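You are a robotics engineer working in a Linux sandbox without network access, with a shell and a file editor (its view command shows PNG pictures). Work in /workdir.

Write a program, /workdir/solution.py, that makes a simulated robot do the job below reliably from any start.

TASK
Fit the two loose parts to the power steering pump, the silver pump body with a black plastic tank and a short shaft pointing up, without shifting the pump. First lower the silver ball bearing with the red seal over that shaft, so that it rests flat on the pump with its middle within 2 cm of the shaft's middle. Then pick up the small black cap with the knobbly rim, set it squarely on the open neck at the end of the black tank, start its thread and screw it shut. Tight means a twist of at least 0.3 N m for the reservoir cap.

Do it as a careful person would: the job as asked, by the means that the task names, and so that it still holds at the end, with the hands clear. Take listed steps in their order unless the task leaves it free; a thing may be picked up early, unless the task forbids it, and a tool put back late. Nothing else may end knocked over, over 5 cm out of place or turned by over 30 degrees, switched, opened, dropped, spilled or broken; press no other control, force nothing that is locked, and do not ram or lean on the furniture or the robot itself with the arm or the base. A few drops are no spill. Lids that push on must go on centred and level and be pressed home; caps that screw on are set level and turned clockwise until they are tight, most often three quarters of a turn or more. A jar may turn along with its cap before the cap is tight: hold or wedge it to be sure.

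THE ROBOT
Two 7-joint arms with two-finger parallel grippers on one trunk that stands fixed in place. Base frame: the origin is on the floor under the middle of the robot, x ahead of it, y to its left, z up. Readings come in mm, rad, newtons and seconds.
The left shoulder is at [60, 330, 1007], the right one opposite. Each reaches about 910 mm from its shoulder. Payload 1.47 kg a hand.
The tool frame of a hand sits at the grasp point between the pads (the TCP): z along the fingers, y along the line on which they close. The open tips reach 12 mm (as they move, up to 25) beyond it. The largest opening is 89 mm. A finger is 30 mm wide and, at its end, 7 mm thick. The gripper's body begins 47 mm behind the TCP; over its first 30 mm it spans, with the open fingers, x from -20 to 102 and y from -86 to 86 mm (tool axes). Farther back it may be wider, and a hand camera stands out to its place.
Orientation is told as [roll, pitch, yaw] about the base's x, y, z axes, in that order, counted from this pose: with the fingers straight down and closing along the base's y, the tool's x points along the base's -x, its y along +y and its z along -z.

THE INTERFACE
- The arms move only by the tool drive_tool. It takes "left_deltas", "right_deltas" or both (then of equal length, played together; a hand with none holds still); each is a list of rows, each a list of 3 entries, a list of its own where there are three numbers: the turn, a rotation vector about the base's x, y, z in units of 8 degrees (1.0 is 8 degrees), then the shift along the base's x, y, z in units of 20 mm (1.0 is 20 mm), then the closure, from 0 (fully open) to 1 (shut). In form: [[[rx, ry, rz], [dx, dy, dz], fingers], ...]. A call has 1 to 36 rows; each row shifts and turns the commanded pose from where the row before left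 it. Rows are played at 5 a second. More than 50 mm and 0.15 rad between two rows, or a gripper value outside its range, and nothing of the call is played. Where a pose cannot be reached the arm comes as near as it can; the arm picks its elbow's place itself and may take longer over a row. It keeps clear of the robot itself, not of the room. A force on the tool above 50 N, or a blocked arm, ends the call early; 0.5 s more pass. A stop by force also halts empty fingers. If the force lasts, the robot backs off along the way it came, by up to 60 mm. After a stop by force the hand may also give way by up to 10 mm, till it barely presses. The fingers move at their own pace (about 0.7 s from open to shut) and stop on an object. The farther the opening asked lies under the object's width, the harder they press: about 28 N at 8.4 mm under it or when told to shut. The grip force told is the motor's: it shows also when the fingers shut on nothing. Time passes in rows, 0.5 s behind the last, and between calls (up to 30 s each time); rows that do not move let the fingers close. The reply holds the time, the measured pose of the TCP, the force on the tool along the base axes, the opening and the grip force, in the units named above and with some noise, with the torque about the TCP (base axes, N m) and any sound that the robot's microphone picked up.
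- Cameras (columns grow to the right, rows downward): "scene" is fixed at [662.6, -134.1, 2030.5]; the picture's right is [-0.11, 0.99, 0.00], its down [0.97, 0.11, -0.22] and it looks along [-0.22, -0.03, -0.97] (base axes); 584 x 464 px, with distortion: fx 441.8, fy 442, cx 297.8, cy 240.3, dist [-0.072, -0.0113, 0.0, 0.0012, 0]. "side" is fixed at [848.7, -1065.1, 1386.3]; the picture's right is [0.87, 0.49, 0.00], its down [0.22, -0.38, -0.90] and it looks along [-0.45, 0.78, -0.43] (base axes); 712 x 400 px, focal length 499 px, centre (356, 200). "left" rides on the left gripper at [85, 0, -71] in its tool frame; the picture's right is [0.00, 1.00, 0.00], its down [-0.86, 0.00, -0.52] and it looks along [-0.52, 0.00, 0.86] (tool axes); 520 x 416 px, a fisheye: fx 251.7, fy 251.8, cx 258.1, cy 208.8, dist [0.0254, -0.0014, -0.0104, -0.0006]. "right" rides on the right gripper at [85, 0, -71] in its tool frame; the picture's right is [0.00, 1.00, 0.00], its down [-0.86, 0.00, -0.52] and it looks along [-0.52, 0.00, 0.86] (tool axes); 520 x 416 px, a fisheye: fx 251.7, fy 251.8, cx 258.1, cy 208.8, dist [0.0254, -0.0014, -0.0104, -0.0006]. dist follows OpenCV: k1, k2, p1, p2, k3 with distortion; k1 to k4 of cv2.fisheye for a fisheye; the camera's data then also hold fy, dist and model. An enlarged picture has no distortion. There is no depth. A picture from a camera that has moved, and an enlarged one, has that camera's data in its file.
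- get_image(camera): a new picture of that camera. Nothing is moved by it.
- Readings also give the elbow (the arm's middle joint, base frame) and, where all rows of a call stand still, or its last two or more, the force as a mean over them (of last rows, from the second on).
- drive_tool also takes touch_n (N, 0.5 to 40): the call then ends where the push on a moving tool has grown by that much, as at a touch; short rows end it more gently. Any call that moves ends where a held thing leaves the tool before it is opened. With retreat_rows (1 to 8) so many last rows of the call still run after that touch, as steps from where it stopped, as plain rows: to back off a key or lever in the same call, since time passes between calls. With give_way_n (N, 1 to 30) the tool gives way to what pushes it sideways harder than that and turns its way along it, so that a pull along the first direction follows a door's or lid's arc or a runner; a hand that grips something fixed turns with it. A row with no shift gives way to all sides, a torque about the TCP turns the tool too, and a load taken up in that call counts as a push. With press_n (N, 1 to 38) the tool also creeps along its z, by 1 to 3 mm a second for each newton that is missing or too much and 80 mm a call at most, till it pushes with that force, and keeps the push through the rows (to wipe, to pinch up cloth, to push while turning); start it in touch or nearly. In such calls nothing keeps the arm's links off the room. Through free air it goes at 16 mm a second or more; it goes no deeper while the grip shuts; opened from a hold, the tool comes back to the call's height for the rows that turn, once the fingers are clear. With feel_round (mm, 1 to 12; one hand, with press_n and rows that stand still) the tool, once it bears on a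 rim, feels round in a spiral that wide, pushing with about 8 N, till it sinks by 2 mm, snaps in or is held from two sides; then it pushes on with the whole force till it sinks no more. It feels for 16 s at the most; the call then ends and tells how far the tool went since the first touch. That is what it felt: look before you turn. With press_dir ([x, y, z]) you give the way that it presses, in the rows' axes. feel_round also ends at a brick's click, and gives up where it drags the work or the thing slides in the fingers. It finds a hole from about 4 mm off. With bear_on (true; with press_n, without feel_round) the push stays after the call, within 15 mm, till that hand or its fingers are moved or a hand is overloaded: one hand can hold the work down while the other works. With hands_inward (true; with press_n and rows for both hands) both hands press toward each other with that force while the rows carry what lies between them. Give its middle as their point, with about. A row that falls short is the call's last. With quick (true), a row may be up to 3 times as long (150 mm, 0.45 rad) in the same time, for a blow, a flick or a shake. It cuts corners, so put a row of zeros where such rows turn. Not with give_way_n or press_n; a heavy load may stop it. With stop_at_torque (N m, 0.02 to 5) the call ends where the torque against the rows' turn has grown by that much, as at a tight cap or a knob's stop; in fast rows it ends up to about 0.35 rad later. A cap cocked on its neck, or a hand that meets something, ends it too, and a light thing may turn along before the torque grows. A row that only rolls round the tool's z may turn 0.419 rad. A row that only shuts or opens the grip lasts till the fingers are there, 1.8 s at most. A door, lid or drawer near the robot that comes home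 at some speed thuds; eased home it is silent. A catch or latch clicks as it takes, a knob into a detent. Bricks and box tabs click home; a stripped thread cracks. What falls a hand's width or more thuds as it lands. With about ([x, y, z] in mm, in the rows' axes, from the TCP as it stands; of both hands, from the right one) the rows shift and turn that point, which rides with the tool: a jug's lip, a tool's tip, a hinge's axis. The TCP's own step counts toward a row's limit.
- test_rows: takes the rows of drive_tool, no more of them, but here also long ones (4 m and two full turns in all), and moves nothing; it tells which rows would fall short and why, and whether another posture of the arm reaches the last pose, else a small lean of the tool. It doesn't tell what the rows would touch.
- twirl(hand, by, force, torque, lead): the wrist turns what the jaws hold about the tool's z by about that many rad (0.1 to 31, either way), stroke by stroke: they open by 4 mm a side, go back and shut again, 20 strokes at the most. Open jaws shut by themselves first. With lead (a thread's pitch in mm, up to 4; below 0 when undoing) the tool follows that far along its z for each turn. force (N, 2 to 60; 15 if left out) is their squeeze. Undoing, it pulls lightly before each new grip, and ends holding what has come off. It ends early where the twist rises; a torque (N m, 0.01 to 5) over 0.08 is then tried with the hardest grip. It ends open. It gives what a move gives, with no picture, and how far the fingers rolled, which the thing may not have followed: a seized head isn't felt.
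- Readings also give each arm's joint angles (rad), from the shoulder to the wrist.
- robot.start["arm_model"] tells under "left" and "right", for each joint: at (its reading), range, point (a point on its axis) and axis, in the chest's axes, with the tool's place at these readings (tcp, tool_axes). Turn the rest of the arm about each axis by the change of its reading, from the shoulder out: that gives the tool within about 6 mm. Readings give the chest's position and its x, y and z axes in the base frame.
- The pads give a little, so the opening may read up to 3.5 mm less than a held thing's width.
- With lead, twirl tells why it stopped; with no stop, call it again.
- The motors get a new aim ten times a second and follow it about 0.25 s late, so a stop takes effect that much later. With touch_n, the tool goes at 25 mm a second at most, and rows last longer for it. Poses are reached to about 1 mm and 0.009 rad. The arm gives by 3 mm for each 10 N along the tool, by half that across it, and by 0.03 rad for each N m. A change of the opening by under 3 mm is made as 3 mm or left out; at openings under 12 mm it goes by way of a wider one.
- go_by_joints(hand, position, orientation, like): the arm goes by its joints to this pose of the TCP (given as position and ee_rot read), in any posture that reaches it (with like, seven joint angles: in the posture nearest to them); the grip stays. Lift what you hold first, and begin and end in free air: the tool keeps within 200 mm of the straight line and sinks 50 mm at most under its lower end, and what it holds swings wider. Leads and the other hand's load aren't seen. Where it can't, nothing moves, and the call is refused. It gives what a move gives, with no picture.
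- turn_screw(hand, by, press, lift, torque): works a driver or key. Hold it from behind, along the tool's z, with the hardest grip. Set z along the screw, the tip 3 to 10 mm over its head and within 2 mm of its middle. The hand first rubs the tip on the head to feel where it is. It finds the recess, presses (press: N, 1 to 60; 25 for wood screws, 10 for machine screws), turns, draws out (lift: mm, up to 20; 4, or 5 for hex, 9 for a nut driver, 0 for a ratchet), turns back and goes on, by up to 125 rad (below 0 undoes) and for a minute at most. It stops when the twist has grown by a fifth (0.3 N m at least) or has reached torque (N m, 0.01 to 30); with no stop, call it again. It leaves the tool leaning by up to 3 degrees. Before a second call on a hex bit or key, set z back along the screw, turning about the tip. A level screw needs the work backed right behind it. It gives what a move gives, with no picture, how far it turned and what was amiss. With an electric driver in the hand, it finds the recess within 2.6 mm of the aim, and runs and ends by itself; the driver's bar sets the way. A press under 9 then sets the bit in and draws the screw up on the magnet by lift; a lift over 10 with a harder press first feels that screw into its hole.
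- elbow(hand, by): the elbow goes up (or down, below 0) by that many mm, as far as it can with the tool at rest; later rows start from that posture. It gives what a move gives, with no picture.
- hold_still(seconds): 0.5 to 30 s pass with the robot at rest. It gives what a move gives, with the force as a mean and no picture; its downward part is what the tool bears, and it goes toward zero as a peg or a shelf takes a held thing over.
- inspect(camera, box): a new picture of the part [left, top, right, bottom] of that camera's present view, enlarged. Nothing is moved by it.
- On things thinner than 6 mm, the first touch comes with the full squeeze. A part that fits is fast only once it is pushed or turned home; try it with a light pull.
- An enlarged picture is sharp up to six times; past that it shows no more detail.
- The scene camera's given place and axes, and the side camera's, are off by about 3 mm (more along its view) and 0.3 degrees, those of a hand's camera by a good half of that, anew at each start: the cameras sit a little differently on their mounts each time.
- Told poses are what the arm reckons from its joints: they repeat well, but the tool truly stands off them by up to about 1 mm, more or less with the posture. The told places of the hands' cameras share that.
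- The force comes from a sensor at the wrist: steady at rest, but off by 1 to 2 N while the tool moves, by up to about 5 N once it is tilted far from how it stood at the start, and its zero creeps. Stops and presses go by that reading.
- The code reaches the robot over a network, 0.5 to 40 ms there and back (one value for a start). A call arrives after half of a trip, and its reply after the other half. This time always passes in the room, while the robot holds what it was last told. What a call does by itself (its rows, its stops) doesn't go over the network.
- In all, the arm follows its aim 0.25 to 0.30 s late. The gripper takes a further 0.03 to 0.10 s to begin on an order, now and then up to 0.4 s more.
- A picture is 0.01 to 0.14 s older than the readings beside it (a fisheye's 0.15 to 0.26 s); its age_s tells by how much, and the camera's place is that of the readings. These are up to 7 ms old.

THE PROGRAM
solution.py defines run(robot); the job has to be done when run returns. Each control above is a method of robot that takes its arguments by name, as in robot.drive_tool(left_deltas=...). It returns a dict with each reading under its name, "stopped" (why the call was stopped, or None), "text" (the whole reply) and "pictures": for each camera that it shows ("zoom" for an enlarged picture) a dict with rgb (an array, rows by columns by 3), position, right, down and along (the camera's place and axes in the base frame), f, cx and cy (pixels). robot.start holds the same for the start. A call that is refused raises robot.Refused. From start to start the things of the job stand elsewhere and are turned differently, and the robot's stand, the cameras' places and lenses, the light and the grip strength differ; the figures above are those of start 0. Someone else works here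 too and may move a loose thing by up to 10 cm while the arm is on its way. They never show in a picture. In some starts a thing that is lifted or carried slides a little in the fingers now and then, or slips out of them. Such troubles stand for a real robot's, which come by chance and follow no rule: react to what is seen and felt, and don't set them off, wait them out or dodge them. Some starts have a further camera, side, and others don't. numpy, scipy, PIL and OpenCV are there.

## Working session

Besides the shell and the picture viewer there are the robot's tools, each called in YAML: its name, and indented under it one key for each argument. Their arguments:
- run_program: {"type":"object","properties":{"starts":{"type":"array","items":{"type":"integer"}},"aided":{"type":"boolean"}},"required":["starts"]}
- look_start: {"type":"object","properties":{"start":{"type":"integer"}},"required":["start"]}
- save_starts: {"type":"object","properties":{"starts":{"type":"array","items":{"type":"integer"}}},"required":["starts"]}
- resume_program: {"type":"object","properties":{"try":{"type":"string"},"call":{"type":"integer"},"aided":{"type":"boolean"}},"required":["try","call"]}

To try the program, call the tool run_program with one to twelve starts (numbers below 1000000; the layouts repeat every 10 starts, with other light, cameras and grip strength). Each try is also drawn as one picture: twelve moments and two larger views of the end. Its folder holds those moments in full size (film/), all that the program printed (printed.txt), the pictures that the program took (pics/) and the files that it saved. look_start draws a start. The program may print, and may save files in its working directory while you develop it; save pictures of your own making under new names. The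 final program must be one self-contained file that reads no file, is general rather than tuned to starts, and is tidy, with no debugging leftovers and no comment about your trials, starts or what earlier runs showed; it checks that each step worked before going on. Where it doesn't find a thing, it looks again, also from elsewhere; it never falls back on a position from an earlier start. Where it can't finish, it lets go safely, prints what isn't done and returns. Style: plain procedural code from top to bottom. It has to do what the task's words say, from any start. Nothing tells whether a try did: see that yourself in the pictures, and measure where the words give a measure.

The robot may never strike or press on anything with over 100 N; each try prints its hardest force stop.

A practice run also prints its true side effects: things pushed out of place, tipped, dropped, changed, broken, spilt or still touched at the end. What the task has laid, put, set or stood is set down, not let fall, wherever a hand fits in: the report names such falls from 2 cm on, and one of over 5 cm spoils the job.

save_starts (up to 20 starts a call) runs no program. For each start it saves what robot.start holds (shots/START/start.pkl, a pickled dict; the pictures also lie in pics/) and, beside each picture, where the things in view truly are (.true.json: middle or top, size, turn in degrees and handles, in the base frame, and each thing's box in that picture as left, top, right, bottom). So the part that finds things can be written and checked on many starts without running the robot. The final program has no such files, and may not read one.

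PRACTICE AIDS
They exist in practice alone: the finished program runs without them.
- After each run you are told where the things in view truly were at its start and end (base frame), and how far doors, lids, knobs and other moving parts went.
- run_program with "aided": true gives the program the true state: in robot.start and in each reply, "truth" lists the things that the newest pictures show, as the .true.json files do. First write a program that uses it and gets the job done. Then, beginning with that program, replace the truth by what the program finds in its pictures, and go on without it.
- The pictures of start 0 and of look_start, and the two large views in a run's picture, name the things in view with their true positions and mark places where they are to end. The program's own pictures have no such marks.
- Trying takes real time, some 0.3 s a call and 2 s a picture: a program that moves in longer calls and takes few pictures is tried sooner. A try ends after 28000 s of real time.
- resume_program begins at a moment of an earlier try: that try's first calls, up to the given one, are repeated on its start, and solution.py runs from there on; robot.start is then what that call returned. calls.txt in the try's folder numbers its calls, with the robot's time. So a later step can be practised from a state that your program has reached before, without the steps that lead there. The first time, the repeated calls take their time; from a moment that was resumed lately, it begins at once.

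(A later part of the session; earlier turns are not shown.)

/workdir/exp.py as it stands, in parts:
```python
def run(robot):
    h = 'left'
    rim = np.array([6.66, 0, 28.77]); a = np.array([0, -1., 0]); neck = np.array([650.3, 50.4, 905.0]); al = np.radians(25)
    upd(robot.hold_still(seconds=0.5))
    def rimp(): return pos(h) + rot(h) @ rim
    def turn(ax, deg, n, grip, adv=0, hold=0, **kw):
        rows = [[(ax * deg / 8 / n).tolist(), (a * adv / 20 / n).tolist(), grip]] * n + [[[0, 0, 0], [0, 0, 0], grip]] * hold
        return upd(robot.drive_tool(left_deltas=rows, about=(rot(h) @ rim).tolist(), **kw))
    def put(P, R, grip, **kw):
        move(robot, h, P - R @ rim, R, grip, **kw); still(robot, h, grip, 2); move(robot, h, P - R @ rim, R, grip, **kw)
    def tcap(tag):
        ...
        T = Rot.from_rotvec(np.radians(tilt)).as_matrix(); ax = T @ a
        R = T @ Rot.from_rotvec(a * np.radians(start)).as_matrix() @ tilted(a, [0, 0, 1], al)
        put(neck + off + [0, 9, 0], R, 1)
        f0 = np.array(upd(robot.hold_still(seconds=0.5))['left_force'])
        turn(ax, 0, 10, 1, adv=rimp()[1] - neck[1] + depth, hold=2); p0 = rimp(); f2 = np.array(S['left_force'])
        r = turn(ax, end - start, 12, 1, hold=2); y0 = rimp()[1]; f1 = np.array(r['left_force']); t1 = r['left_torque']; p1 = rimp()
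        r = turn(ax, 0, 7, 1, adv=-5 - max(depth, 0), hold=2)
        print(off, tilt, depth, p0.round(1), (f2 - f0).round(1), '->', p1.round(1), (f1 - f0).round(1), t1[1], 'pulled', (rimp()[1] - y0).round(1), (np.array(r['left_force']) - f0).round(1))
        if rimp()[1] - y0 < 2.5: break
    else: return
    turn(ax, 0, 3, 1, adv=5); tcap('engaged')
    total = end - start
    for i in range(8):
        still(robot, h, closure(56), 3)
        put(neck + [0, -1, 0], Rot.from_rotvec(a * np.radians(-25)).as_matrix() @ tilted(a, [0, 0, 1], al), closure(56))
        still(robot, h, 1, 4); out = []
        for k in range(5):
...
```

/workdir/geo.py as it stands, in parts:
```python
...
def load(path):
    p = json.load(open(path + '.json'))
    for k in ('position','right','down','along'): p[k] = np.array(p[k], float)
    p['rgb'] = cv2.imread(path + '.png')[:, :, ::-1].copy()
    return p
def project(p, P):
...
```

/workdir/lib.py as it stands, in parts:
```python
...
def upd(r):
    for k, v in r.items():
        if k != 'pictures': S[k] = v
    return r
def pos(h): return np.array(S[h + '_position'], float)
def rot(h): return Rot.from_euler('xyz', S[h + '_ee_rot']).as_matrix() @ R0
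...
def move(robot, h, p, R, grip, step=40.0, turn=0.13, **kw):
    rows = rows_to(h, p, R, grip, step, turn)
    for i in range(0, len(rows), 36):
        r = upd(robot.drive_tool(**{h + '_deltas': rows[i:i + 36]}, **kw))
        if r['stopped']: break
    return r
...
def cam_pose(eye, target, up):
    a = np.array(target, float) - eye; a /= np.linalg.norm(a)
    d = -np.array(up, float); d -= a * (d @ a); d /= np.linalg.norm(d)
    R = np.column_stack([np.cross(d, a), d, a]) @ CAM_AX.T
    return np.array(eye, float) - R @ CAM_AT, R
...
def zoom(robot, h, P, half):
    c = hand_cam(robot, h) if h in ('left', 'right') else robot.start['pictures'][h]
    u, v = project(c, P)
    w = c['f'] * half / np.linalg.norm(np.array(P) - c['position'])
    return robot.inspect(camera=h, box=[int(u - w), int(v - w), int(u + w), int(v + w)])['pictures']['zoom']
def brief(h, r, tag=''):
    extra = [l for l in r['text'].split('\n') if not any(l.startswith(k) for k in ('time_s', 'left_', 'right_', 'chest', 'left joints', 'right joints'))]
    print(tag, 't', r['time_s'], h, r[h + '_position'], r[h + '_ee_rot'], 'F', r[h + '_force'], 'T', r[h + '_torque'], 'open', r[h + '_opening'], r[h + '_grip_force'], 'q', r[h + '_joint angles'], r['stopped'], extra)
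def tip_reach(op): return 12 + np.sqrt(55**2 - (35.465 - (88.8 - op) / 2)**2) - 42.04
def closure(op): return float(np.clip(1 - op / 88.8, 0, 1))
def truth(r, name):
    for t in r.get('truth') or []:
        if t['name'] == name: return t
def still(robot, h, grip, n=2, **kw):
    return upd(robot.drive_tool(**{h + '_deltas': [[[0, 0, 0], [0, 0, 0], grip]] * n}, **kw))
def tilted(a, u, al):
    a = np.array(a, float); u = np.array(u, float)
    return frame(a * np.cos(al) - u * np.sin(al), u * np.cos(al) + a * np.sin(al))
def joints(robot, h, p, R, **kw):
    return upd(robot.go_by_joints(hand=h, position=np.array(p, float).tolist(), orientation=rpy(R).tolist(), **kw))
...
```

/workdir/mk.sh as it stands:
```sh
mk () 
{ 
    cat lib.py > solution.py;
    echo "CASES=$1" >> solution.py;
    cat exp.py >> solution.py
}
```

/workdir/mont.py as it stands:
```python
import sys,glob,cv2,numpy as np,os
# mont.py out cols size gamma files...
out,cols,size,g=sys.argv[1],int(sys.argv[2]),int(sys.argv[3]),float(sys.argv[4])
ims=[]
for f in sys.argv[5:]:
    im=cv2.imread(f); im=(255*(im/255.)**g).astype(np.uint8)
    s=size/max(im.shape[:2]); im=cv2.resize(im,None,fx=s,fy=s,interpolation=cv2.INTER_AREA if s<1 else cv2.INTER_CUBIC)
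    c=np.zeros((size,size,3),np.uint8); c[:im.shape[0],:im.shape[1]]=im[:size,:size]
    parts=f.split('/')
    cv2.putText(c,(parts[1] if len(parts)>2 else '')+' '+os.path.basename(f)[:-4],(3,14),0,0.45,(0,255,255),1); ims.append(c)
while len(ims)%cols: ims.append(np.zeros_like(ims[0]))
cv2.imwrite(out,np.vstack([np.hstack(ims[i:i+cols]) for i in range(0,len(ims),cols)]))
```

```bash
cd /workdir; cat > aided.py <<'EOF'
SH = {'left': np.array([60., 330, 1007]), 'right': np.array([60., -330, 1007])}
DOWN = np.array([0, 0, -1.]); UP = -DOWN
def radial(h, p):
    d = (np.array(p) - SH[h]) * [1, 1, 0]; return d / np.linalg.norm(d)
def like(h, p, R):
    d = radial(h, p); az = np.arctan2(d[1], d[0]); s = 1 if h == 'right' else -1
    x = R[:, 0]; roll = -np.arctan2(np.cross(d, x)[2], d @ x)
    return [s * az, 0.4, 0, 1.5, 0, 1.1, float(np.clip(s * roll, -2.9, 2.9))]
def intool(h, name, r, tag):
    t = truth(r, name)
    if t: print('  ', tag, r['time_s'], (rot(h).T @ (np.array(t['centre']) - pos(h))).round(1), t['centre'], t['tilt'], r[h + '_opening'], r[h + '_force'], r['stopped'] and r['stopped'][:90], [l[:120] for l in r['text'].split('\n') if 'reach' in l or 'hear' in l or 'sound' in l])
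def run(robot):
    upd(robot.start); r = robot.get_image(camera='scene')
    B = 'sealed ball bearing'; C = 'reservoir cap'
    b = np.array(truth(r, B)['centre']) - [0, 0, 8]
    pump = np.array(truth(r, 'power steering pump')['centre'])
    seat = pump + [-21.8, -66.5, 37]; neck = pump + [-46, 106.5, 4.3]
    h = 'right'; al = np.radians(-15)
    u = radial(h, b)
    if np.linalg.norm((b - seat)[:2]) < 150: u = np.array([0.6, 0.8, 0])
    R = tilted(DOWN, u, al)
    p = b - u * 10 + [0, 0, 1.5] - R @ [-15, 0, tip_reach(60)]
    brief(h, joints(robot, h, p + [0, 0, 160], R, like=like(h, p, R)))
    move(robot, h, p + [0, 0, 40], R, closure(76), step=30)
    r = robot.get_image(camera='right'); b = np.array(truth(r, B)['centre']) - [0, 0, 8]; p = b - u * 10 + [0, 0, 1.5] - R @ [-15, 0, tip_reach(60)]
    move(robot, h, p + [0, 0, 30], R, closure(76), step=30)
    move(robot, h, p, R, closure(76), step=10, touch_n=5)
    intool(h, B, still(robot, h, 1, 1), 'grip'); zoom(robot, h, b, 50)
    at = rot(h).T @ (b - pos(h))
    R2 = tilted(DOWN, radial(h, seat), al)
    away = (b - seat) * [1, 1, 0]; away *= min(1, 130 / np.linalg.norm(away))
    for tag, P, RR, st in (('lift', b + [0, 0, 25], R, 12), ('near', (seat + away) * [1, 1, 0] + [0, 0, 885], R, 25), ('up', seat + away + [0, 0, 50], R, 25), ('over', seat + [0, 0, 45], R2, 25)):
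        intool(h, B, move(robot, h, P - RR @ at, RR, 1, step=st), tag)
    zoom(robot, h, seat + [0, 0, 45], 50)
    r = move(robot, h, seat - [0, 0, 8] - R2 @ at, R2, 1, step=4, touch_n=4); intool(h, B, r, 'down'); print('rest', (pos(h) + rot(h) @ at - pump).round(1))
    intool(h, B, still(robot, h, closure(74), 2), 'open')
    intool(h, B, move(robot, h, pos(h) + [0, 0, 70], R2, closure(74), step=20), 'clear')
    zoom(robot, h, seat, 60)
    move(robot, h, [480, -400, 1150], R2, 0)
    h = 'left'; al = np.radians(25); a = np.array([0, -1., 0])
    R = tilted(DOWN, a, al)
    c = neck + [-30, 170, 0]
    brief(h, joints(robot, h, c + [0, 0, 140], R, like=like(h, c, R)))
    r = robot.get_image(camera='left'); c = np.array(truth(r, C)['centre']); c[2] = 860
    p = c + a * 10 + [0, 0, 1.5] - R @ [15, 0, tip_reach(42)]
    move(robot, h, p + [0, 0, 30], R, closure(58), step=30)
    r = robot.get_image(camera='left'); c = np.array(truth(r, C)['centre']); c[2] = 860
    p = c + a * 10 + [0, 0, 1.5] - R @ [15, 0, tip_reach(42)]
    move(robot, h, p + [0, 0, 25], R, closure(58), step=30)
    move(robot, h, p, R, closure(58), step=10, touch_n=5)
    intool(h, C, still(robot, h, 1, 1), 'grip'); zoom(robot, h, c, 40)
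    rim = rot(h).T @ (c - pos(h)); rim[1] = 0
    R2 = Rot.from_rotvec(a * np.radians(-25)).as_matrix() @ tilted(a, UP, al)
    def rimp(): return pos(h) + rot(h) @ rim
    def turn(deg, n, grip, adv=0, hold=0, **kw):
        rows = [[(a * deg / 8 / n).tolist(), (a * adv / 20 / n).tolist(), grip]] * n + [[[0, 0, 0], [0, 0, 0], grip]] * hold
        return upd(robot.drive_tool(left_deltas=rows, about=(rot(h) @ rim).tolist(), **kw))
    intool(h, C, move(robot, h, pos(h) + [0, 0, 45], R, 1, step=15), 'lift'); zoom(robot, h, rimp(), 40)
    intool(h, C, move(robot, h, neck - a * 70 + [0, 0, 5] - R2 @ rim, R2, 1, step=20), 'turned'); zoom(robot, h, rimp(), 40)
    intool(h, C, move(robot, h, neck - a * 8 - R2 @ rim, R2, 1, step=15), 'front')
    intool(h, C, move(robot, h, neck + a * 0.5 - R2 @ rim, R2, 1, step=2), 'on'); print('rim', (rimp() - neck).round(1))
    intool(h, C, turn(50, 10, 1, hold=2), 'start'); y0 = rimp()
    intool(h, C, turn(0, 4, 1, adv=-4, hold=2), 'pull'); print('pulled', (rimp() - y0).round(1))
    if np.linalg.norm(rimp() - y0) > 2.5: return
    turn(0, 2, 1, adv=4)
    for i in range(4):
        still(robot, h, closure(56), 1); turn(-50, 7, closure(56), hold=1); still(robot, h, 1, 1)
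        for k in range(10):
            r = turn(5, 2, 1, hold=2)
            if r['left_torque'][1] > 0.5: break
        if r['left_torque'][1] > 0.5: break
    print('tight', i, k, r['left_torque'])
    still(robot, h, closure(56), 1); turn(0, 3, closure(56), adv=-50)
EOF
cat lib.py aided.py > solution.py
```

```text
(no output)
```

run_program:
  starts: [1,2,3,4,5,9]
  aided: true

```text
start 1: the program ran to its end; ended at 74 s after 56 calls; force stops 0; side effects: none; picture: runs/016_start1/film.png
truly, at the start (base frame, mm): sealed ball bearing middle [595.0, -276.0, 868.0], turned -139.0 degrees; power steering pump middle [696.0, -6.0, 900.0], turned 0.0 degrees; reservoir cap middle [620.0, 270.0, 867.0], turned -90.0 degrees
truly, at the end (base frame, mm): sealed ball bearing middle [675.0, -72.0, 948.0], turned -122.0 degrees; power steering pump middle [695.0, -6.0, 900.0], turned 0.0 degrees; reservoir cap middle [649.0, 108.0, 904.0], turned -180.0 degrees; wire brush middle [835.0, 320.0, 880.0], turned -90.0 degrees; bare steel backing plate middle [835.0, 50.0, 865.0], turned -90.0 degrees; pump shaft middle [674.0, -72.0, 953.0], turned to 0.0 degrees (shut 0.0, open 360.0); machined pump bracket middle [1031.0, 97.0, 871.0], turned -90.0 degrees; sponge middle [835.0, 560.0, 876.0]; marked bag middle [1043.0, 374.0, 867.0], turned -90.0 degrees
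truly, parts that move: pump shaft turns from 0 (shut) to 360 (open) degrees: 0 at the start, 0 to 0 on the way, 0 at the end
 t 3.5 right [594.3, -275.7, 1044.9] [0.003, 0.263, -3.035] F [-0.8, 0.1, 0.0] T [-0.01, -0.13, -0.02] open 88.8 0.0 q [-0.089, -0.009, 0.19, 1.906, 0.0, 0.979, -0.003] None []
   grip 9.4 [-4.2  1.  16.8] [595.0, -277.0, 868.0] 0 61.7 [-0.7, 0.4, -0.1] None []
   lift 10.6 [-3.8  1.  16.8] [595.0, -277.0, 893.0] 0 61.7 [-0.9, 0.3, -2.2] None []
   near 12.0 [-3.6  0.4 16.4] [628.0, -194.0, 893.0] 0 61.7 [-0.9, 0.2, -2.5] None []
   up 13.6 [-4.1  0.4 16.2] [626.0, -194.0, 996.0] 0 61.7 [-1.3, 0.5, -2.3] None []
   over 15.4 [-4.1  0.5 16.6] [675.0, -73.0, 990.0] 0 61.7 [-0.6, 0.0, -2.2] None []
   down 18.6 [-4.  0. 17.] [675.0, -72.0, 948.0] 0 61.7 [-0.7, 0.4, -1.7] stopped in row 13 (right hand): the force on the tool changed by as much as was asked; the []
rest [-21.3 -66.   40.1]
   open 19.8 [-4.  0. 17.] [675.0, -72.0, 948.0] 0 74.4 [-0.7, 0.2, 0.0] None []
   clear 21.2 [-21.3   0.2  84.9] [675.0, -72.0, 948.0] 0 74.4 [-0.6, 0.5, -0.5] None []
 t 26.0 left [620.7, 271.0, 1044.3] [0.0, -0.434, 1.574] F [0.3, 0.4, -0.7] T [0.01, 0.05, 0.05] open 88.8 0.1 q [0.515, 0.396, -0.311, 1.363, -0.305, 1.504, -1.311] None []
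   grip 31.8 [ 2.9 -0.2 21.9] [620.0, 270.0, 868.0] 1 43.9 [0.2, 0.3, -1.1] None []
   lift 33.0 [ 2.9  0.2 22. ] [620.0, 270.0, 913.0] 1 43.9 [-0.1, 0.4, -1.0] None []
   turned 36.4 [ 3.4 -0.1 23. ] [650.0, 177.0, 909.0] 90 43.9 [-2.7, 0.6, -0.3] None []
   front 38.0 [ 2.3  0.  21.9] [650.0, 117.0, 903.0] 90 43.7 [-2.2, 1.0, -0.3] None []
   on 39.5 [ 2.5  0.1 22.3] [650.0, 109.0, 904.0] 90 43.7 [-0.5, 0.8, -0.2] None []
rim [0.4 0.7 0.1]
   start 42.5 [ 2.9  0.  22.6] [650.0, 108.0, 904.0] 90 43.7 [1.1, -0.5, -0.8] None []
   pull 44.2 [ 2.8 -0.2 22.7] [650.0, 108.0, 904.0] 90 43.7 [1.5, -4.8, -1.4] None []
pulled [-0.3  0.1  0. ]
tight 1 2 [0.02, 0.57, 0.24]

start 2: the program ran to its end; ended at 72 s after 55 calls; force stops 0; side effects: none; picture: runs/016_start2/film.png
truly, at the start (base frame, mm): sealed ball bearing middle [565.0, -406.0, 868.0], turned -110.0 degrees; power steering pump middle [646.0, -6.0, 900.0], turned 0.0 degrees; pump shaft middle [624.0, -73.0, 953.0], turned to 0.0 degrees (shut 0.0, open 360.0); reservoir cap middle [570.0, 270.0, 867.0], turned -90.0 degrees
truly, at the end (base frame, mm): sealed ball bearing middle [584.0, -284.0, 868.0], turned -108.0 degrees; power steering pump middle [646.0, -6.0, 900.0], turned 0.0 degrees; reservoir cap middle [600.0, 107.0, 904.0], turned 180.0 degrees; wire brush middle [785.0, 320.0, 880.0], turned -90.0 degrees; bare steel backing plate middle [785.0, 50.0, 865.0], turned -90.0 degrees; pump shaft middle [624.0, -73.0, 953.0], turned to 0.0 degrees (shut 0.0, open 360.0); steering hose fitting middle [991.0, 233.0, 870.0], turned -90.0 degrees; machined pump bracket middle [981.0, 97.0, 871.0], turned -90.0 degrees; sponge middle [785.0, 560.0, 876.0]; marked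 bag middle [993.0, 374.0, 867.0], turned -90.0 degrees
truly, parts that move: pump shaft turns from 0 (shut) to 360 (open) degrees: 0 at the start, 0 to 0 on the way, 0 at the end
 t 3.5 right [564.2, -405.8, 1045.1] [-0.002, 0.264, 2.992] F [-0.6, -0.3, 0.6] T [0.07, -0.06, 0.02] open 88.8 0.0 q [-0.084, -0.099, -0.063, 2.009, -0.007, 0.969, 0.007] None []
   grip 8.9 [-3.3  0.  17.2] [565.0, -406.0, 868.0] 0 61.9 [-0.3, -0.3, 0.7] None []
   lift 10.0 [-3.  -0.1 17.8] [565.0, -406.0, 893.0] 0 61.9 [-0.3, -0.4, -1.5] None []
   near 12.3 [-14.8  74.8  39.1] [584.0, -284.0, 868.0] 0 0.0 [0.0, -0.5, 0.3] stopped in row 9 (right hand): the held thing left the tool; the commanded pose is now the []
   up 13.9 [-41.2  84.6 138.6] [584.0, -284.0, 868.0] 0 0.0 [-0.6, -0.5, 0.0] None []
   over 15.6 [-154.9  176.6  102.6] [584.0, -284.0, 868.0] 0 0.0 [-0.5, 0.0, 1.1] None []
   down 17.2 [-151.4  177.    92.2] [584.0, -284.0, 868.0] 0 0.0 [-0.3, -0.1, 1.0] stopped in row 5 (right hand): the force on the tool changed by as much as was asked; the  []
rest [-22.3 -66.1  71.4]
   open 18.8 [-151.5  176.8   92.1] [584.0, -284.0, 868.0] 0 73.9 [-0.3, 0.0, 0.8] None []
   clear 20.1 [-170.1  175.5  161. ] [584.0, -284.0, 868.0] 0 73.9 [-0.6, -0.3, 0.4] None []
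 t 24.8 left [570.4, 271.0, 1044.2] [0.002, -0.438, 1.569] F [0.0, 0.4, -0.2] T [-0.06, 0.0, 0.0] open 88.8 0.1 q [0.415, 0.202, -0.124, 1.606, -0.394, 1.477, -1.216] None []
   grip 30.3 [ 3.4 -0.4 21.8] [570.0, 270.0, 867.0] 0 43.9 [0.2, 0.1, -0.2] None []
   lift 31.5 [ 3.6 -0.8 21.7] [570.0, 270.0, 912.0] 0 43.9 [0.2, 0.4, -0.2] None []
   turned 34.7 [ 3.4 -0.6 22.5] [602.0, 177.0, 910.0] 90 43.9 [-0.7, -0.5, 0.7] None []
   front 36.2 [ 2.5 -1.2 22.5] [600.0, 115.0, 903.0] 90 43.9 [-0.6, -0.1, 0.7] None []
   on 37.8 [ 3.  -0.8 22. ] [600.0, 109.0, 904.0] 90 43.9 [-2.3, 2.5, 2.2] None []
rim [-0.5  1.5  0.4]
   start 40.7 [ 2.7 -0.1 22.3] [600.0, 108.0, 904.0] 90 43.9 [-3.4, 0.8, 3.9] None []
   pull 42.5 [ 2.7 -0.1 22.3] [600.0, 108.0, 904.0] 90 43.9 [-1.3, -3.4, 3.1] None []
pulled [ 0. -0.  0.]
tight 1 1 [0.07, 0.62, 0.13]

start 3: the program ran to its end; ended at 78 s after 56 calls; force stops 0; side effects: none; picture: runs/016_start3/film.png
truly, at the start (base frame, mm): sealed ball bearing middle [586.0, -156.0, 868.0], turned -81.0 degrees; power steering pump middle [696.0, 44.0, 900.0], turned 0.0 degrees; pump shaft middle [674.0, -23.0, 953.0], turned to 0.0 degrees (shut 0.0, open 360.0); reservoir cap middle [620.0, 320.0, 867.0], turned -90.0 degrees
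truly, at the end (base frame, mm): sealed ball bearing middle [675.0, -23.0, 948.0], turned -73.0 degrees; power steering pump middle [696.0, 44.0, 900.0], turned 0.0 degrees; reservoir cap middle [650.0, 158.0, 904.0], turned 180.0 degrees; wire brush middle [835.0, 370.0, 880.0], turned -90.0 degrees; bare steel backing plate middle [835.0, 100.0, 865.0], turned -90.0 degrees; pump shaft middle [674.0, -23.0, 953.0], turned to 0.0 degrees (shut 0.0, open 360.0); steering hose fitting middle [1041.0, 283.0, 870.0], turned -90.0 degrees; machined pump bracket middle [1031.0, 147.0, 871.0], turned -90.0 degrees; sponge middle [835.0, 610.0, 876.0]; marked bag middle [1043.0, 424.0, 867.0], turned -90.0 degrees
truly, parts that move: pump shaft turns from 0 (shut) to 360 (open) degrees: 0 at the start, 0 to 0 on the way, 0 at the end
 t 3.8 right [585.0, -155.8, 1044.8] [-0.003, 0.258, -2.824] F [0.0, -0.3, -0.1] T [0.05, -0.01, 0.0] open 88.8 0.1 q [0.017, 0.052, 0.309, 1.838, -0.017, 0.997, 0.014] None []
   grip 9.4 [-3.2 -0.  17.3] [586.0, -156.0, 868.0] 0 61.7 [0.5, -0.2, 0.0] None []
   lift 10.6 [-3.8 -0.4 16.9] [585.0, -156.0, 893.0] 0 61.7 [0.5, -0.2, -2.0] None []
   near 11.6 [-3.3  0.1 17.3] [603.0, -131.0, 893.0] 1 61.7 [0.3, -0.2, -2.1] None []
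   up 13.2 [-3.2  0.5 17.5] [602.0, -131.0, 995.0] 1 61.7 [0.2, 0.0, -2.2] None []
   over 14.9 [-3.1  0.4 17. ] [675.0, -23.0, 990.0] 1 61.7 [0.1, -0.4, -1.7] None []
   down 18.1 [-3.3  0.6 17.3] [675.0, -23.0, 948.0] 0 61.7 [0.0, 0.0, -1.8] stopped in row 13 (right hand): the force on the tool changed by as much as was asked; the []
rest [-21.1 -66.4  40.1]
   open 19.3 [-3.3  0.6 17.3] [675.0, -23.0, 948.0] 0 73.9 [-0.1, -0.4, 0.0] None []
   clear 20.8 [-21.2   1.   85.1] [675.0, -23.0, 948.0] 0 73.9 [-0.2, -0.3, 0.0] None []
 t 26.5 left [620.0, 321.0, 1044.3] [0.0, -0.435, 1.574] F [0.1, -0.1, 0.1] T [0.02, 0.04, 0.02] open 88.8 0.1 q [0.372, 0.337, -0.223, 1.44, -0.36, 1.452, -1.353] None []
   grip 32.2 [ 3.3 -0.1 22.1] [620.0, 320.0, 868.0] 1 43.9 [-0.1, 0.2, 0.1] None []
   lift 33.4 [ 3.5  0.4 22.3] [620.0, 319.0, 913.0] 1 43.9 [-0.3, -0.1, -0.6] None []
   turned 36.6 [ 3.2  0.2 22.8] [650.0, 229.0, 910.0] 90 43.9 [0.0, 0.7, 0.2] None []
   front 38.3 [ 3.4  0.4 22.6] [649.0, 166.0, 903.0] 90 43.9 [-0.4, 0.9, 0.4] None []
   on 39.8 [ 3.4 -0.1 22.5] [650.0, 159.0, 904.0] 90 43.9 [-1.9, 3.1, -1.8] None []
rim [-0.   0.9 -0.2]
   start 42.8 [ 4.   0.3 22.8] [650.0, 158.0, 904.0] 90 43.9 [-0.8, 3.3, -2.6] None []
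   pull 44.6 [ 3.8  0.1 22.8] [650.0, 158.0, 904.0] 90 43.9 [1.9, -3.2, -4.2] None []
pulled [-0.2 -0.   0. ]
tight 1 2 [0.09, 0.63, 0.02]

start 4: the program ran to its end; ended at 73 s after 55 calls; force stops 0; side effects: none; picture: runs/016_start4/film.png
truly, at the start (base frame, mm): sealed ball bearing middle [711.0, -177.0, 868.0], turned 26.0 degrees; power steering pump middle [696.0, -6.0, 900.0], turned 0.0 degrees; pump shaft middle [674.0, -73.0, 953.0], turned to 0.0 degrees (shut 0.0, open 360.0); reservoir cap middle [620.0, 270.0, 867.0], turned -90.0 degrees
truly, at the end (base frame, mm): sealed ball bearing middle [675.0, -73.0, 948.0], turned -5.0 degrees; power steering pump middle [696.0, -6.0, 900.0], turned 0.0 degrees; reservoir cap middle [650.0, 107.0, 904.0], turned 180.0 degrees; wire brush middle [835.0, 320.0, 880.0], turned -90.0 degrees; bare steel backing plate middle [835.0, 50.0, 865.0], turned -90.0 degrees; pump shaft middle [674.0, -73.0, 953.0], turned to 0.0 degrees (shut 0.0, open 360.0); machined pump bracket middle [1031.0, 97.0, 871.0], turned -90.0 degrees; sponge middle [835.0, 560.0, 876.0]; marked bag middle [1043.0, 374.0, 867.0], turned -90.0 degrees
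truly, parts that move: pump shaft turns from 0 (shut) to 360 (open) degrees: 0 at the start, 0 to 0 on the way, 0 at the end
 t 4.4 right [710.5, -177.3, 1045.3] [0.0, 0.258, -2.211] F [0.2, -0.6, -0.6] T [0.12, 0.0, 0.01] open 88.7 0.1 q [0.021, 0.559, 0.237, 1.129, 0.047, 1.271, -0.73] None []
   grip 10.3 [-4.   0.2 17.6] [711.0, -177.0, 868.0] 0 61.9 [0.0, -0.7, -0.2] None []
   lift 11.5 [-3.8  0.3 17. ] [712.0, -177.0, 893.0] 0 61.9 [0.2, -0.5, -2.9] None []
   near 12.2 [-3.7  0.3 17.4] [711.0, -177.0, 893.0] 0 61.9 [0.2, -0.3, -2.3] None []
   up 13.8 [-3.6  0.5 17.7] [711.0, -177.0, 995.0] 0 61.9 [0.2, -0.8, -2.5] None []
   over 15.5 [-3.   0.4 17.6] [676.0, -72.0, 991.0] 0 61.9 [-0.4, -0.2, -2.8] None []
   down 18.8 [-3.9  1.1 17.4] [675.0, -73.0, 948.0] 0 61.9 [-0.1, -0.6, -2.6] stopped in row 14 (right hand): the force on the tool changed by as much as was asked; the []
rest [-21.4 -66.2  39.8]
   open 20.0 [-4.   1.  17.3] [675.0, -73.0, 948.0] 0 73.6 [-0.3, -0.5, -0.9] None []
   clear 21.5 [-21.5   0.5  85.4] [675.0, -73.0, 948.0] 0 73.6 [-0.4, -0.6, -0.5] None []
 t 26.3 left [620.1, 270.7, 1044.3] [-0.003, -0.433, 1.573] F [0.2, -0.4, 0.3] T [0.03, 0.03, 0.02] open 88.7 0.0 q [0.503, 0.389, -0.293, 1.37, -0.314, 1.501, -1.306] None []
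   grip 31.8 [ 2.9 -0.1 22.1] [620.0, 270.0, 868.0] 1 43.9 [0.8, -0.6, -0.1] None []
   lift 33.0 [ 3.4  0.3 22.7] [619.0, 270.0, 912.0] 1 43.9 [0.4, -0.3, -0.6] None []
   turned 36.2 [ 3.4 -0.  22.5] [651.0, 177.0, 911.0] 90 43.9 [0.8, -0.4, -0.2] None []
   front 38.0 [ 2.6  0.4 23.2] [649.0, 116.0, 903.0] 91 43.9 [0.4, -0.1, -0.6] None []
   on 39.5 [ 3.4  0.1 22.9] [650.0, 109.0, 904.0] 90 43.9 [-2.9, 3.6, 0.9] None []
rim [ 0.1  1.5 -0.5]
   start 42.5 [ 3.2 -0.8 23.4] [651.0, 108.0, 904.0] 90 43.9 [-0.8, 1.5, -0.7] None []
   pull 44.3 [ 3.2 -0.8 23.4] [651.0, 108.0, 904.0] 90 43.9 [3.3, -4.5, -4.3] None []
pulled [-0.  0.  0.]
tight 1 1 [0.07, 0.53, -0.06]

start 5: the program ran to its end; ended at 72 s after 55 calls; force stops 0; side effects: none; picture: runs/016_start5/film.png
truly, at the start (base frame, mm): sealed ball bearing middle [568.0, -381.0, 868.0], turned 77.0 degrees; power steering pump middle [646.0, -56.0, 900.0], turned 0.0 degrees; pump shaft middle [624.0, -122.0, 953.0], turned to 0.0 degrees (shut 0.0, open 360.0)
truly, at the end (base frame, mm): sealed ball bearing middle [624.0, -122.0, 948.0], turned 104.0 degrees; power steering pump middle [645.0, -56.0, 900.0], turned 0.0 degrees; reservoir cap middle [600.0, 58.0, 904.0], turned -180.0 degrees; wire brush middle [785.0, 270.0, 880.0], turned -90.0 degrees; bare steel backing plate middle [785.0, 0.0, 865.0], turned -90.0 degrees; pump shaft middle [624.0, -122.0, 953.0], turned to 0.0 degrees (shut 0.0, open 360.0); steering hose fitting middle [991.0, 183.0, 870.0], turned -90.0 degrees; machined pump bracket middle [981.0, 48.0, 871.0], turned -90.0 degrees; sponge middle [785.0, 510.0, 876.0]; marked bag middle [993.0, 324.0, 867.0], turned -90.0 degrees
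truly, parts that move: pump shaft turns from 0 (shut) to 360 (open) degrees: 0 at the start, 0 to 0 on the way, 0 at the end
 t 3.5 right [567.1, -381.0, 1045.5] [0.0, 0.262, 3.039] F [-0.2, 0.2, -0.4] T [-0.03, -0.04, 0.01] open 88.7 0.1 q [-0.063, -0.098, -0.037, 2.004, -0.005, 0.974, 0.007] None []
   grip 9.2 [-3.9  0.1 17.3] [568.0, -381.0, 868.0] 0 61.6 [-0.6, -0.1, 0.2] None []
   lift 10.3 [-4.3 -0.  17.4] [568.0, -381.0, 893.0] 0 61.6 [-0.1, -0.1, -2.2] None []
   near 12.1 [-3.2 -0.4 16.8] [597.0, -249.0, 893.0] 0 61.6 [-0.1, -0.2, -2.0] None []
   up 13.6 [-3.9  0.5 16.7] [596.0, -250.0, 996.0] 0 61.6 [-0.1, -0.1, -2.2] None []
   over 15.3 [-4.1 -0.3 16.7] [625.0, -123.0, 991.0] 1 61.6 [0.1, 0.0, -1.9] None []
   down 18.6 [-4.3  0.2 17. ] [624.0, -122.0, 948.0] 0 61.6 [-0.2, 0.0, -1.6] stopped in row 14 (right hand): the force on the tool changed by as much as was asked; the []
rest [-21.6 -65.8  39.8]
   open 19.8 [-4.3  0.2 17. ] [624.0, -122.0, 948.0] 0 73.9 [-0.1, -0.1, 0.1] None []
   clear 21.1 [-21.5   0.7  84.5] [624.0, -122.0, 948.0] 0 73.9 [-0.1, 0.2, -0.4] None []
 t 26.3 left [570.1, 220.9, 1044.2] [0.0, -0.435, 1.574] F [0.1, 0.8, 0.1] T [-0.09, 0.0, -0.01] open 88.7 0.0 q [0.504, 0.267, -0.133, 1.515, -0.368, 1.534, -1.148] None []
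   grip 31.8 [ 3.   0.4 22. ] [569.0, 220.0, 868.0] 1 44.1 [0.5, 1.2, 0.3] None []
   lift 33.0 [ 3.3  0.8 22.6] [569.0, 220.0, 913.0] 1 44.1 [0.2, 1.1, 0.1] None []
   turned 36.2 [ 3.  -0.3 22.5] [600.0, 128.0, 909.0] 90 44.1 [-0.1, -0.4, 0.3] None []
   front 37.8 [ 2.5 -0.4 22.4] [600.0, 67.0, 903.0] 90 44.1 [0.6, 0.1, 0.0] None []
   on 39.3 [ 2.8  0.4 22.6] [600.0, 59.0, 904.0] 90 44.1 [-0.7, 2.3, 0.8] None []
rim [ 0.6  0.9 -0.1]
   start 42.3 [ 3.2 -0.1 23. ] [601.0, 58.0, 904.0] 90 44.1 [1.6, 2.4, 0.0] None []
   pull 44.0 [ 3.   0.2 23.2] [600.0, 58.0, 904.0] 90 44.1 [4.1, -3.4, -1.3] None []
pulled [-0.8  0.1  0.4]
tight 1 1 [0.08, 0.61, 0.0]

start 9: the program ran to its end; ended at 75 s after 55 calls; force stops 0; side effects: none; picture: runs/016_start9/film.png
truly, at the start (base frame, mm): sealed ball bearing middle [713.0, -416.0, 868.0], turned -170.0 degrees; power steering pump middle [746.0, -6.0, 900.0], turned 0.0 degrees
truly, at the end (base frame, mm): sealed ball bearing middle [725.0, -73.0, 948.0], turned -141.0 degrees; power steering pump middle [745.0, -6.0, 900.0], turned 0.0 degrees; reservoir cap middle [699.0, 108.0, 904.0], turned -180.0 degrees; wire brush middle [885.0, 320.0, 880.0], turned -90.0 degrees; bare steel backing plate middle [885.0, 50.0, 865.0], turned -90.0 degrees; pump shaft middle [724.0, -72.0, 953.0], turned to -0.0 degrees (shut 0.0, open 360.0); steering hose fitting middle [1091.0, 233.0, 870.0], turned -90.0 degrees; machined pump bracket middle [1081.0, 97.0, 871.0], turned -90.0 degrees; sponge middle [885.0, 560.0, 876.0]; marked bag middle [1093.0, 374.0, 867.0], turned -90.0 degrees
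truly, parts that move: pump shaft turns from 0 (shut) to 360 (open) degrees: 0 at the start, 0 to 0 on the way, -0 at the end
 t 3.6 right [712.2, -415.4, 1044.9] [0.004, 0.264, 3.011] F [-0.1, -0.3, -0.1] T [0.04, -0.02, 0.0] open 88.9 0.0 q [-0.138, 0.428, 0.012, 1.332, -0.01, 1.119, 0.007] None []
   grip 9.1 [-3.2  0.1 17.3] [713.0, -416.0, 868.0] 0 62.0 [0.2, 0.2, 0.1] None []
   lift 10.3 [-3.   0.4 16.9] [713.0, -416.0, 893.0] 0 62.0 [0.1, -0.1, -2.2] None []
   near 13.4 [-3.5  0.3 17.3] [720.0, -203.0, 893.0] 1 62.0 [0.1, -0.1, -2.1] None []
   up 15.1 [-3.7  0.6 17.2] [719.0, -203.0, 995.0] 0 62.0 [-0.3, 0.0, -1.9] None []
   over 16.9 [-3.3  0.7 17.6] [725.0, -73.0, 989.0] 0 62.0 [-0.1, 0.0, -2.2] None []
   down 20.1 [-3.4  0.7 17.4] [725.0, -73.0, 948.0] 1 62.0 [0.1, 0.0, -1.4] stopped in row 14 (right hand): the force on the tool changed by as much as was asked; the []
rest [-21.  -66.4  40.2]
   open 22.1 [-3.6  1.6 17.4] [725.0, -73.0, 948.0] 0 74.5 [-0.2, 0.1, 0.0] None []
   clear 23.4 [-21.    1.7  84.5] [725.0, -73.0, 948.0] 0 74.5 [0.0, 0.1, -0.1] None []
 t 28.3 left [670.5, 270.5, 1044.6] [0.004, -0.436, 1.571] F [0.3, -0.1, 0.2] T [0.01, 0.04, 0.0] open 88.9 0.1 q [0.534, 0.648, -0.478, 1.021, -0.15, 1.592, -1.436] None []
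   grip 33.9 [ 3.2  0.6 21.3] [669.0, 270.0, 868.0] 0 44.1 [0.2, 0.2, 0.3] None []
   lift 35.1 [ 3.5  0.2 22. ] [670.0, 270.0, 913.0] 1 44.1 [0.1, 0.0, -0.1] None []
   turned 38.4 [ 3.   0.  21.1] [700.0, 179.0, 909.0] 90 44.1 [0.4, -0.3, 0.2] None []
   front 40.0 [ 3.4 -0.  21.3] [700.0, 116.0, 904.0] 90 44.1 [0.3, -0.3, 0.3] None []
   on 41.5 [ 3.1  0.3 21.6] [700.0, 109.0, 904.0] 90 44.1 [1.2, 0.8, 0.3] None []
rim [ 0.4  0.7 -0.2]
   start 44.5 [ 3.4  0.3 21.9] [700.0, 108.0, 904.0] 90 44.1 [0.6, -0.4, 0.2] None []
   pull 46.2 [ 3.5  0.3 22. ] [700.0, 108.0, 904.0] 90 44.1 [2.6, -5.0, -0.5] None []
pulled [-0.   0.1 -0.1]
tight 1 1 [0.14, 0.63, -0.09]
```

```bash
cd /workdir; cat lib.py aided.py > solution.py; cat >> solution.py <<'EOF'
def run(robot):
    h = 'left'; C = 'reservoir cap'
    rim = np.array([6.66, 0, 28.77]); a = np.array([0, -1., 0]); neck = np.array([650.0, 50.5, 904.3]); al = np.radians(25)
    upd(robot.hold_still(seconds=0.5))
    def cap(tag):
        t = truth(robot.get_image(camera='left'), C); print(tag, t['centre'], t['yaw'], t['tilt']); return np.array(t['centre'])
    def look(c, d):
        p, R = cam_pose(c + d, c, [0, -1, 0.5]); move(robot, h, p, R, 0); zoom(robot, h, c, 35)
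    R = tilted(a, UP, al)
    move(robot, h, np.array([620, 200, 900]) - R @ rim, R, 1, step=20)
    move(robot, h, np.array([620, 200, 878]) - R @ rim, R, 1, step=3, touch_n=2)
    still(robot, h, closure(60), 1); move(robot, h, pos(h) + [0, 30, 80], R, closure(60)); c = cap('on rim')
    look(c, [0, 140, 160]); look(c, [0, 0, 210]); look(c, [0, -100, 210])
    R = tilted(DOWN, a, 0)
    move(robot, h, c + [0, -40, 100], R, 1); move(robot, h, c + [0, -35, 13 + 24], R, 1, step=15)
    move(robot, h, c + [0, 5, 13 + 24], R, 1, step=3)
    move(robot, h, pos(h) + [0, 0, 80], R, 0); c = cap('pushed')
    look(c, [0, 0, 190]); look(c, [0, 140, 160])
    R = tilted(DOWN, a, al); c[2] = 860
    p = c + a * 10 + [0, 0, 1.5] - R @ [15, 0, tip_reach(42)]
    move(robot, h, p + [0, 0, 60], R, closure(58), step=30); move(robot, h, p + [0, 0, 25], R, closure(58), step=30)
    move(robot, h, p, R, closure(58), step=10, touch_n=5); still(robot, h, 1, 1)
    rim = rot(h).T @ (c - pos(h)); rim[1] = 0
    R2 = Rot.from_rotvec(a * np.radians(-25)).as_matrix() @ tilted(a, UP, al)
    def rimp(): return pos(h) + rot(h) @ rim
    def turn(deg, n, grip, adv=0, hold=0, **kw):
        rows = [[(a * deg / 8 / n).tolist(), (a * adv / 20 / n).tolist(), grip]] * n + [[[0, 0, 0], [0, 0, 0], grip]] * hold
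        return upd(robot.drive_tool(left_deltas=rows, about=(rot(h) @ rim).tolist(), **kw))
    intool(h, C, move(robot, h, pos(h) + [0, 0, 45], R, 1, step=15), 'lift')
    intool(h, C, move(robot, h, neck - a * 70 + [0, 0, 5] - R2 @ rim, R2, 1, step=20), 'turned')
    intool(h, C, move(robot, h, neck - a * 8 - R2 @ rim, R2, 1, step=15), 'front')
    intool(h, C, move(robot, h, neck + a * 0.5 - R2 @ rim, R2, 1, step=2), 'on'); print('rim', (rimp() - neck).round(1))
    intool(h, C, turn(50, 10, 1, hold=2), 'start'); y0 = rimp()
    intool(h, C, turn(0, 4, 1, adv=-4, hold=2), 'pull'); print('pulled', (rimp() - y0).round(1))
EOF
```

```text
(no output)
```

resume_program:
  try: "005_start0"
  call: 16
  aided: true

```text
start 0: the program ran to its end; ended at 72 s after 31 calls; force stops 0; side effects: steering pump/cap tipped; steering pump/cap is still touched; picture: runs/017_start0/film.png
truly, at the start (base frame, mm): sealed ball bearing middle [754.0, -443.0, 868.0], turned -167.0 degrees; power steering pump middle [696.0, -56.0, 900.0], turned 0.0 degrees; reservoir cap middle [620.0, 220.0, 867.0], turned -90.0 degrees
truly, at the end (base frame, mm): sealed ball bearing middle [754.0, -443.0, 868.0], turned -167.0 degrees; power steering pump middle [696.0, -56.0, 900.0], turned 0.0 degrees; reservoir cap middle [651.0, 61.0, 904.0], turned 8.0 degrees; bare steel backing plate middle [835.0, 0.0, 865.0], turned -90.0 degrees; pump shaft middle [674.0, -122.0, 953.0], turned to -0.0 degrees (shut 0.0, open 360.0); wire brush middle [835.0, 270.0, 880.0], turned -90.0 degrees; machined pump bracket middle [1031.0, 48.0, 871.0], turned -90.0 degrees; steering hose fitting middle [1041.0, 183.0, 870.0], turned -90.0 degrees
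truly, parts that move: pump shaft turns from 0 (shut) to 360 (open) degrees: 0 at the start, 0 to 0 on the way, -0 at the end
on rim [594.0, 208.0, 882.0] 180.0 90
pushed [591.0, 238.0, 867.0] 101.0 180
   lift 60.7 [ 4.   0.7 23.4] [591.0, 237.0, 913.0] 180 43.2 [-0.2, 1.0, -1.5] None []
   turned 64.0 [ 2.9 -0.7 24.8] [650.0, 128.0, 907.0] 92 43.2 [-0.4, -2.3, 1.3] None []
   front 65.5 [ 2.5 -0.4 24.4] [649.0, 66.0, 903.0] 92 43.2 [-0.6, -2.1, 1.2] None []
   on 67.1 [ 3.  -0.2 24.6] [651.0, 58.0, 904.0] 92 43.2 [-0.1, -1.6, 1.4] None []
rim [1.1 0.6 0.4]
   start 70.1 [ 3.2  0.6 24.6] [650.0, 58.0, 904.0] 92 43.2 [-0.9, 0.6, 0.4] None []
   pull 71.8 [ 2.8  0.4 25.1] [651.0, 61.0, 904.0] 92 43.2 [-0.5, -1.8, 1.0] None []
pulled [0.6 3.2 0.5]
```

```bash
cd /workdir; d=$(ls -d runs/*/ | tail -1); python3 mont.py v/a.png 5 380 0.55 $(ls $d/pics/*zoom.png | tail -5)
```

```text
(no output)
```

View /workdir/v/a.png

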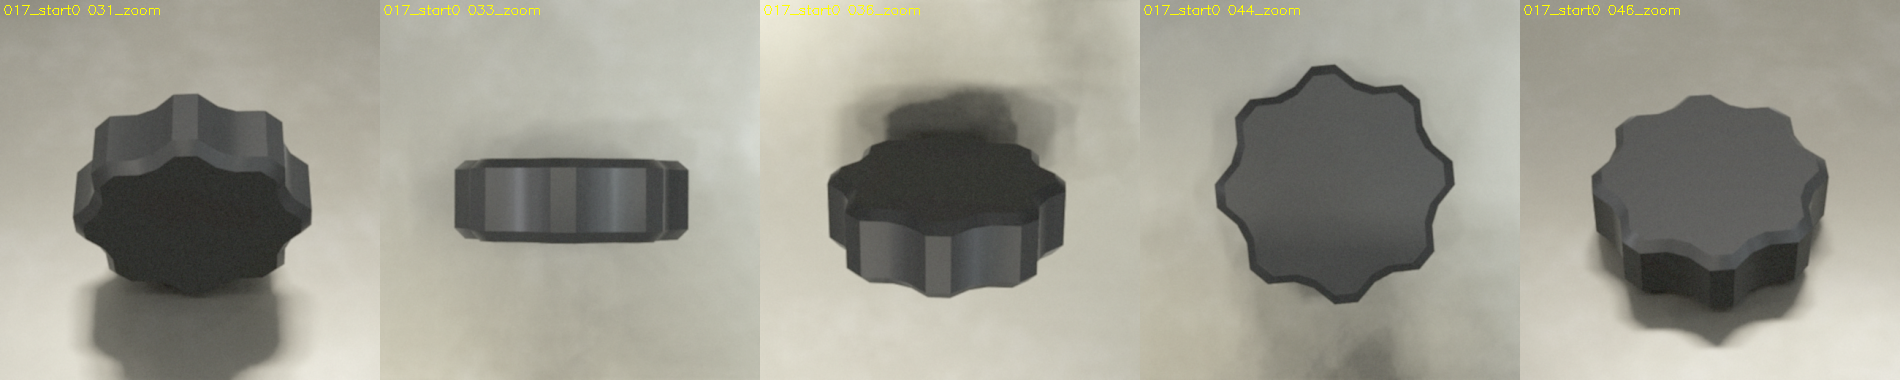

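```bash
cd /workdir; cat > m2.py <<'EOF'
from geo import *
from scipy.ndimage import map_coordinates
import glob
for f,c in (('runs/003_start0/pics/024_zoom',[620,220]),('runs/017_start0/pics/044_zoom',[591,238])):
    p=load(f); c=np.array(c,float); th=np.radians(np.arange(0,360,0.5)); rr=np.arange(15,28,0.05)
    for it in range(3):
        P=np.stack([c[0]+np.cos(th)[:,None]*rr,c[1]+np.sin(th)[:,None]*rr,873.5+0*th[:,None]*rr],-1)
        uv=project(p,P); g=map_coordinates(cv2.GaussianBlur(p['rgb'].mean(2),(0,0),0.7),[uv[...,1],uv[...,0]],order=1)
        r=rr[np.argmax(np.gradient(g,axis=1),axis=1)]
        c+=2*np.array([(r*np.cos(th)).mean(),(r*np.sin(th)).mean()])
    F=np.fft.rfft(r)/len(r); ph=np.angle(F[8])/8
    print(c,p['position'],'mean',F[0].real.round(2),[(k,round(2*abs(F[k]),3),int(np.degrees(np.angle(F[k]*np.exp(-1j*k*ph))))) for k in range(2,70) if 2*abs(F[k])>0.025])
    fold=np.interp((np.radians(np.arange(-22.5,22.6,1.5))[:,None]-ph+np.arange(8)*np.pi/4)%(2*np.pi),th,r,period=2*np.pi).mean(1)
    print(fold.round(2))
EOF
python3 m2.py
```

```text
[620.75962536 221.00971043] [ 619.8  219.5 1049.3] mean 20.36 [(8, np.float64(1.488), 0), (16, np.float64(0.044), 0), (24, np.float64(0.165), 179), (32, np.float64(0.054), 179), (40, np.float64(0.059), 179), (56, np.float64(0.027), 6)]
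[19.07 19.07 19.09 19.13 19.22 19.49 19.79 20.1  20.45 20.82 21.22 21.62
 21.73 21.7  21.67 21.66 21.65 21.69 21.72 21.63 21.24 20.83 20.46 20.12
 19.77 19.48 19.24 19.11 19.08 19.07 19.07]
[590.78594213 236.36444395] [ 591.6  236.1 1057.4] mean 20.53 [(8, np.float64(1.5), 0), (16, np.float64(0.042), 1), (24, np.float64(0.162), -179), (32, np.float64(0.052), -179), (40, np.float64(0.062), 176), (56, np.float64(0.03), -5)]
[19.2  19.22 19.25 19.27 19.37 19.64 19.97 20.27 20.65 20.99 21.39 21.8
 21.9  21.86 21.84 21.82 21.85 21.85 21.89 21.81 21.35 21.   20.64 20.25
 19.96 19.67 19.38 19.28 19.24 19.21 19.2 ]
```

```bash
cd /workdir; grep -n "38.0 s" runs/016_start1/calls.txt; sed -i 's/rim = np.array(\[6.66, 0, 28.77\]); a = np.array(\[0, -1., 0\]); neck = np.array(\[650.3, 50.4, 905.0\])/rim = np.array([6.2, 0, 28.8]); a = np.array([0, -1., 0]); neck = np.array([650.0, 101.3, 904.3])/' exp.py; . mk.sh; mk "[([0,0,0],[0,0,t],1.5-0.27*t,0,30) for t in (14,12,10,8,6,5,4,3,2)]"
```

```text
31:31 38.0 s drive_tool
```

resume_program:
  try: "016_start1"
  call: 31
  aided: true

```text
start 1: the program ran to its end; ended at 155 s after 64 calls; force stops 0; side effects: steering pump/cap tipped; steering pump/cap is still touched; picture: runs/018_start1/film.png
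truly, at the start (base frame, mm): sealed ball bearing middle [595.0, -276.0, 868.0], turned -139.0 degrees; power steering pump middle [696.0, -6.0, 900.0], turned 0.0 degrees; reservoir cap middle [620.0, 270.0, 867.0], turned -90.0 degrees
truly, at the end (base frame, mm): sealed ball bearing middle [675.0, -73.0, 948.0], turned -121.0 degrees; power steering pump middle [693.0, -6.0, 900.0], turned 2.0 degrees; reservoir cap middle [652.0, 113.0, 900.0], turned -169.0 degrees; bare steel backing plate middle [835.0, 50.0, 865.0], turned -90.0 degrees; pump shaft middle [674.0, -73.0, 953.0], turned to -0.0 degrees (shut 0.0, open 360.0); wire brush middle [835.0, 320.0, 880.0], turned -90.0 degrees; machined pump bracket middle [1031.0, 97.0, 871.0], turned -90.0 degrees; steering hose fitting middle [1041.0, 233.0, 870.0], turned -90.0 degrees
truly, parts that move: pump shaft turns from 0 (shut) to 360 (open) degrees: 0 at the start, 0 to 0 on the way, -0 at the end
[0, 0, 0] [0, 0, 14] -2.2800000000000002 [651.1 105.1 904.7] [-0.1  3.2 -0.3] -> [650.4 104.4 904.4] [0.5 2.4 0.4] -0.16 pulled 3.4 [-0.2 -0.3 -0.5]
[0, 0, 0] [0, 0, 12] -1.7400000000000002 [650.7 104.5 904.1] [-0.7  3.1  0.3] -> [650.1 104.  904.1] [-0.4  2.4  0.1] -0.19 pulled 4.2 [ 0.3 -0.3  0.2]
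[0, 0, 0] [0, 0, 10] -1.2000000000000002 [650.5 104.  904.6] [0.1 2.4 0.1] -> [650.2 103.3 905.3] [0.  2.5 0.1] -0.18 pulled 3.8 [ 0.2  0.1 -0.2]
[0, 0, 0] [0, 0, 8] -0.6600000000000001 [650.  102.1 905. ] [-0.2  0.1 -0.2] -> [650.5 102.1 904.5] [ 0.1 -0.1 -0.2] -0.18 pulled 4.9 [ 0.1 -0.6 -0.7]
[0, 0, 0] [0, 0, 6] -0.1200000000000001 [650.1 101.6 904.5] [0.1 0.3 0.8] -> [650.3 101.5 904.4] [-0.2  0.5  0.4] -0.19 pulled 4.3 [0.1 0.  0.2]
[0, 0, 0] [0, 0, 5] 0.1499999999999999 [650.7 100.9 904.2] [0.5 0.7 0.3] -> [650.1 101.1 904.4] [0.3 2.4 0. ] -0.18 pulled 3.8 [ 0.6 -0.4 -0.6]
[0, 0, 0] [0, 0, 4] 0.41999999999999993 [651.  101.5 904.3] [-0.2  2.3 -0.4] -> [651.1 101.5 904.6] [ 0.3  2.6 -0.6] -0.16 pulled 4.2 [ 0.1 -0.3 -0.2]
[0, 0, 0] [0, 0, 3] 0.69 [650.4 101.2 904.4] [-0.4  2.1 -0.2] -> [650.1 101.1 904.6] [-0.2  2.1  1. ] -0.17 pulled 4.2 [-0.3 -0.3 -0.5]
[0, 0, 0] [0, 0, 2] 0.96 [650.2 101.3 905. ] [-0.1  2.1 -0.4] -> [649.8 101.3 905.4] [0.5 2.7 0.1] -0.17 pulled 4.7 [-0.2 -0.2 -0.3]
```

```bash
cd /workdir; sed -i "s/        if rimp()\[1\] - y0 < 2.5: break/        tcap('  after')\n        if rimp()[1] - y0 < 2.5: break/" exp.py; . mk.sh; mk "[([0,0,0],[0,0,4],d,-20,20) for d in (0,1.5)]"
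```

```text
(no output)
```

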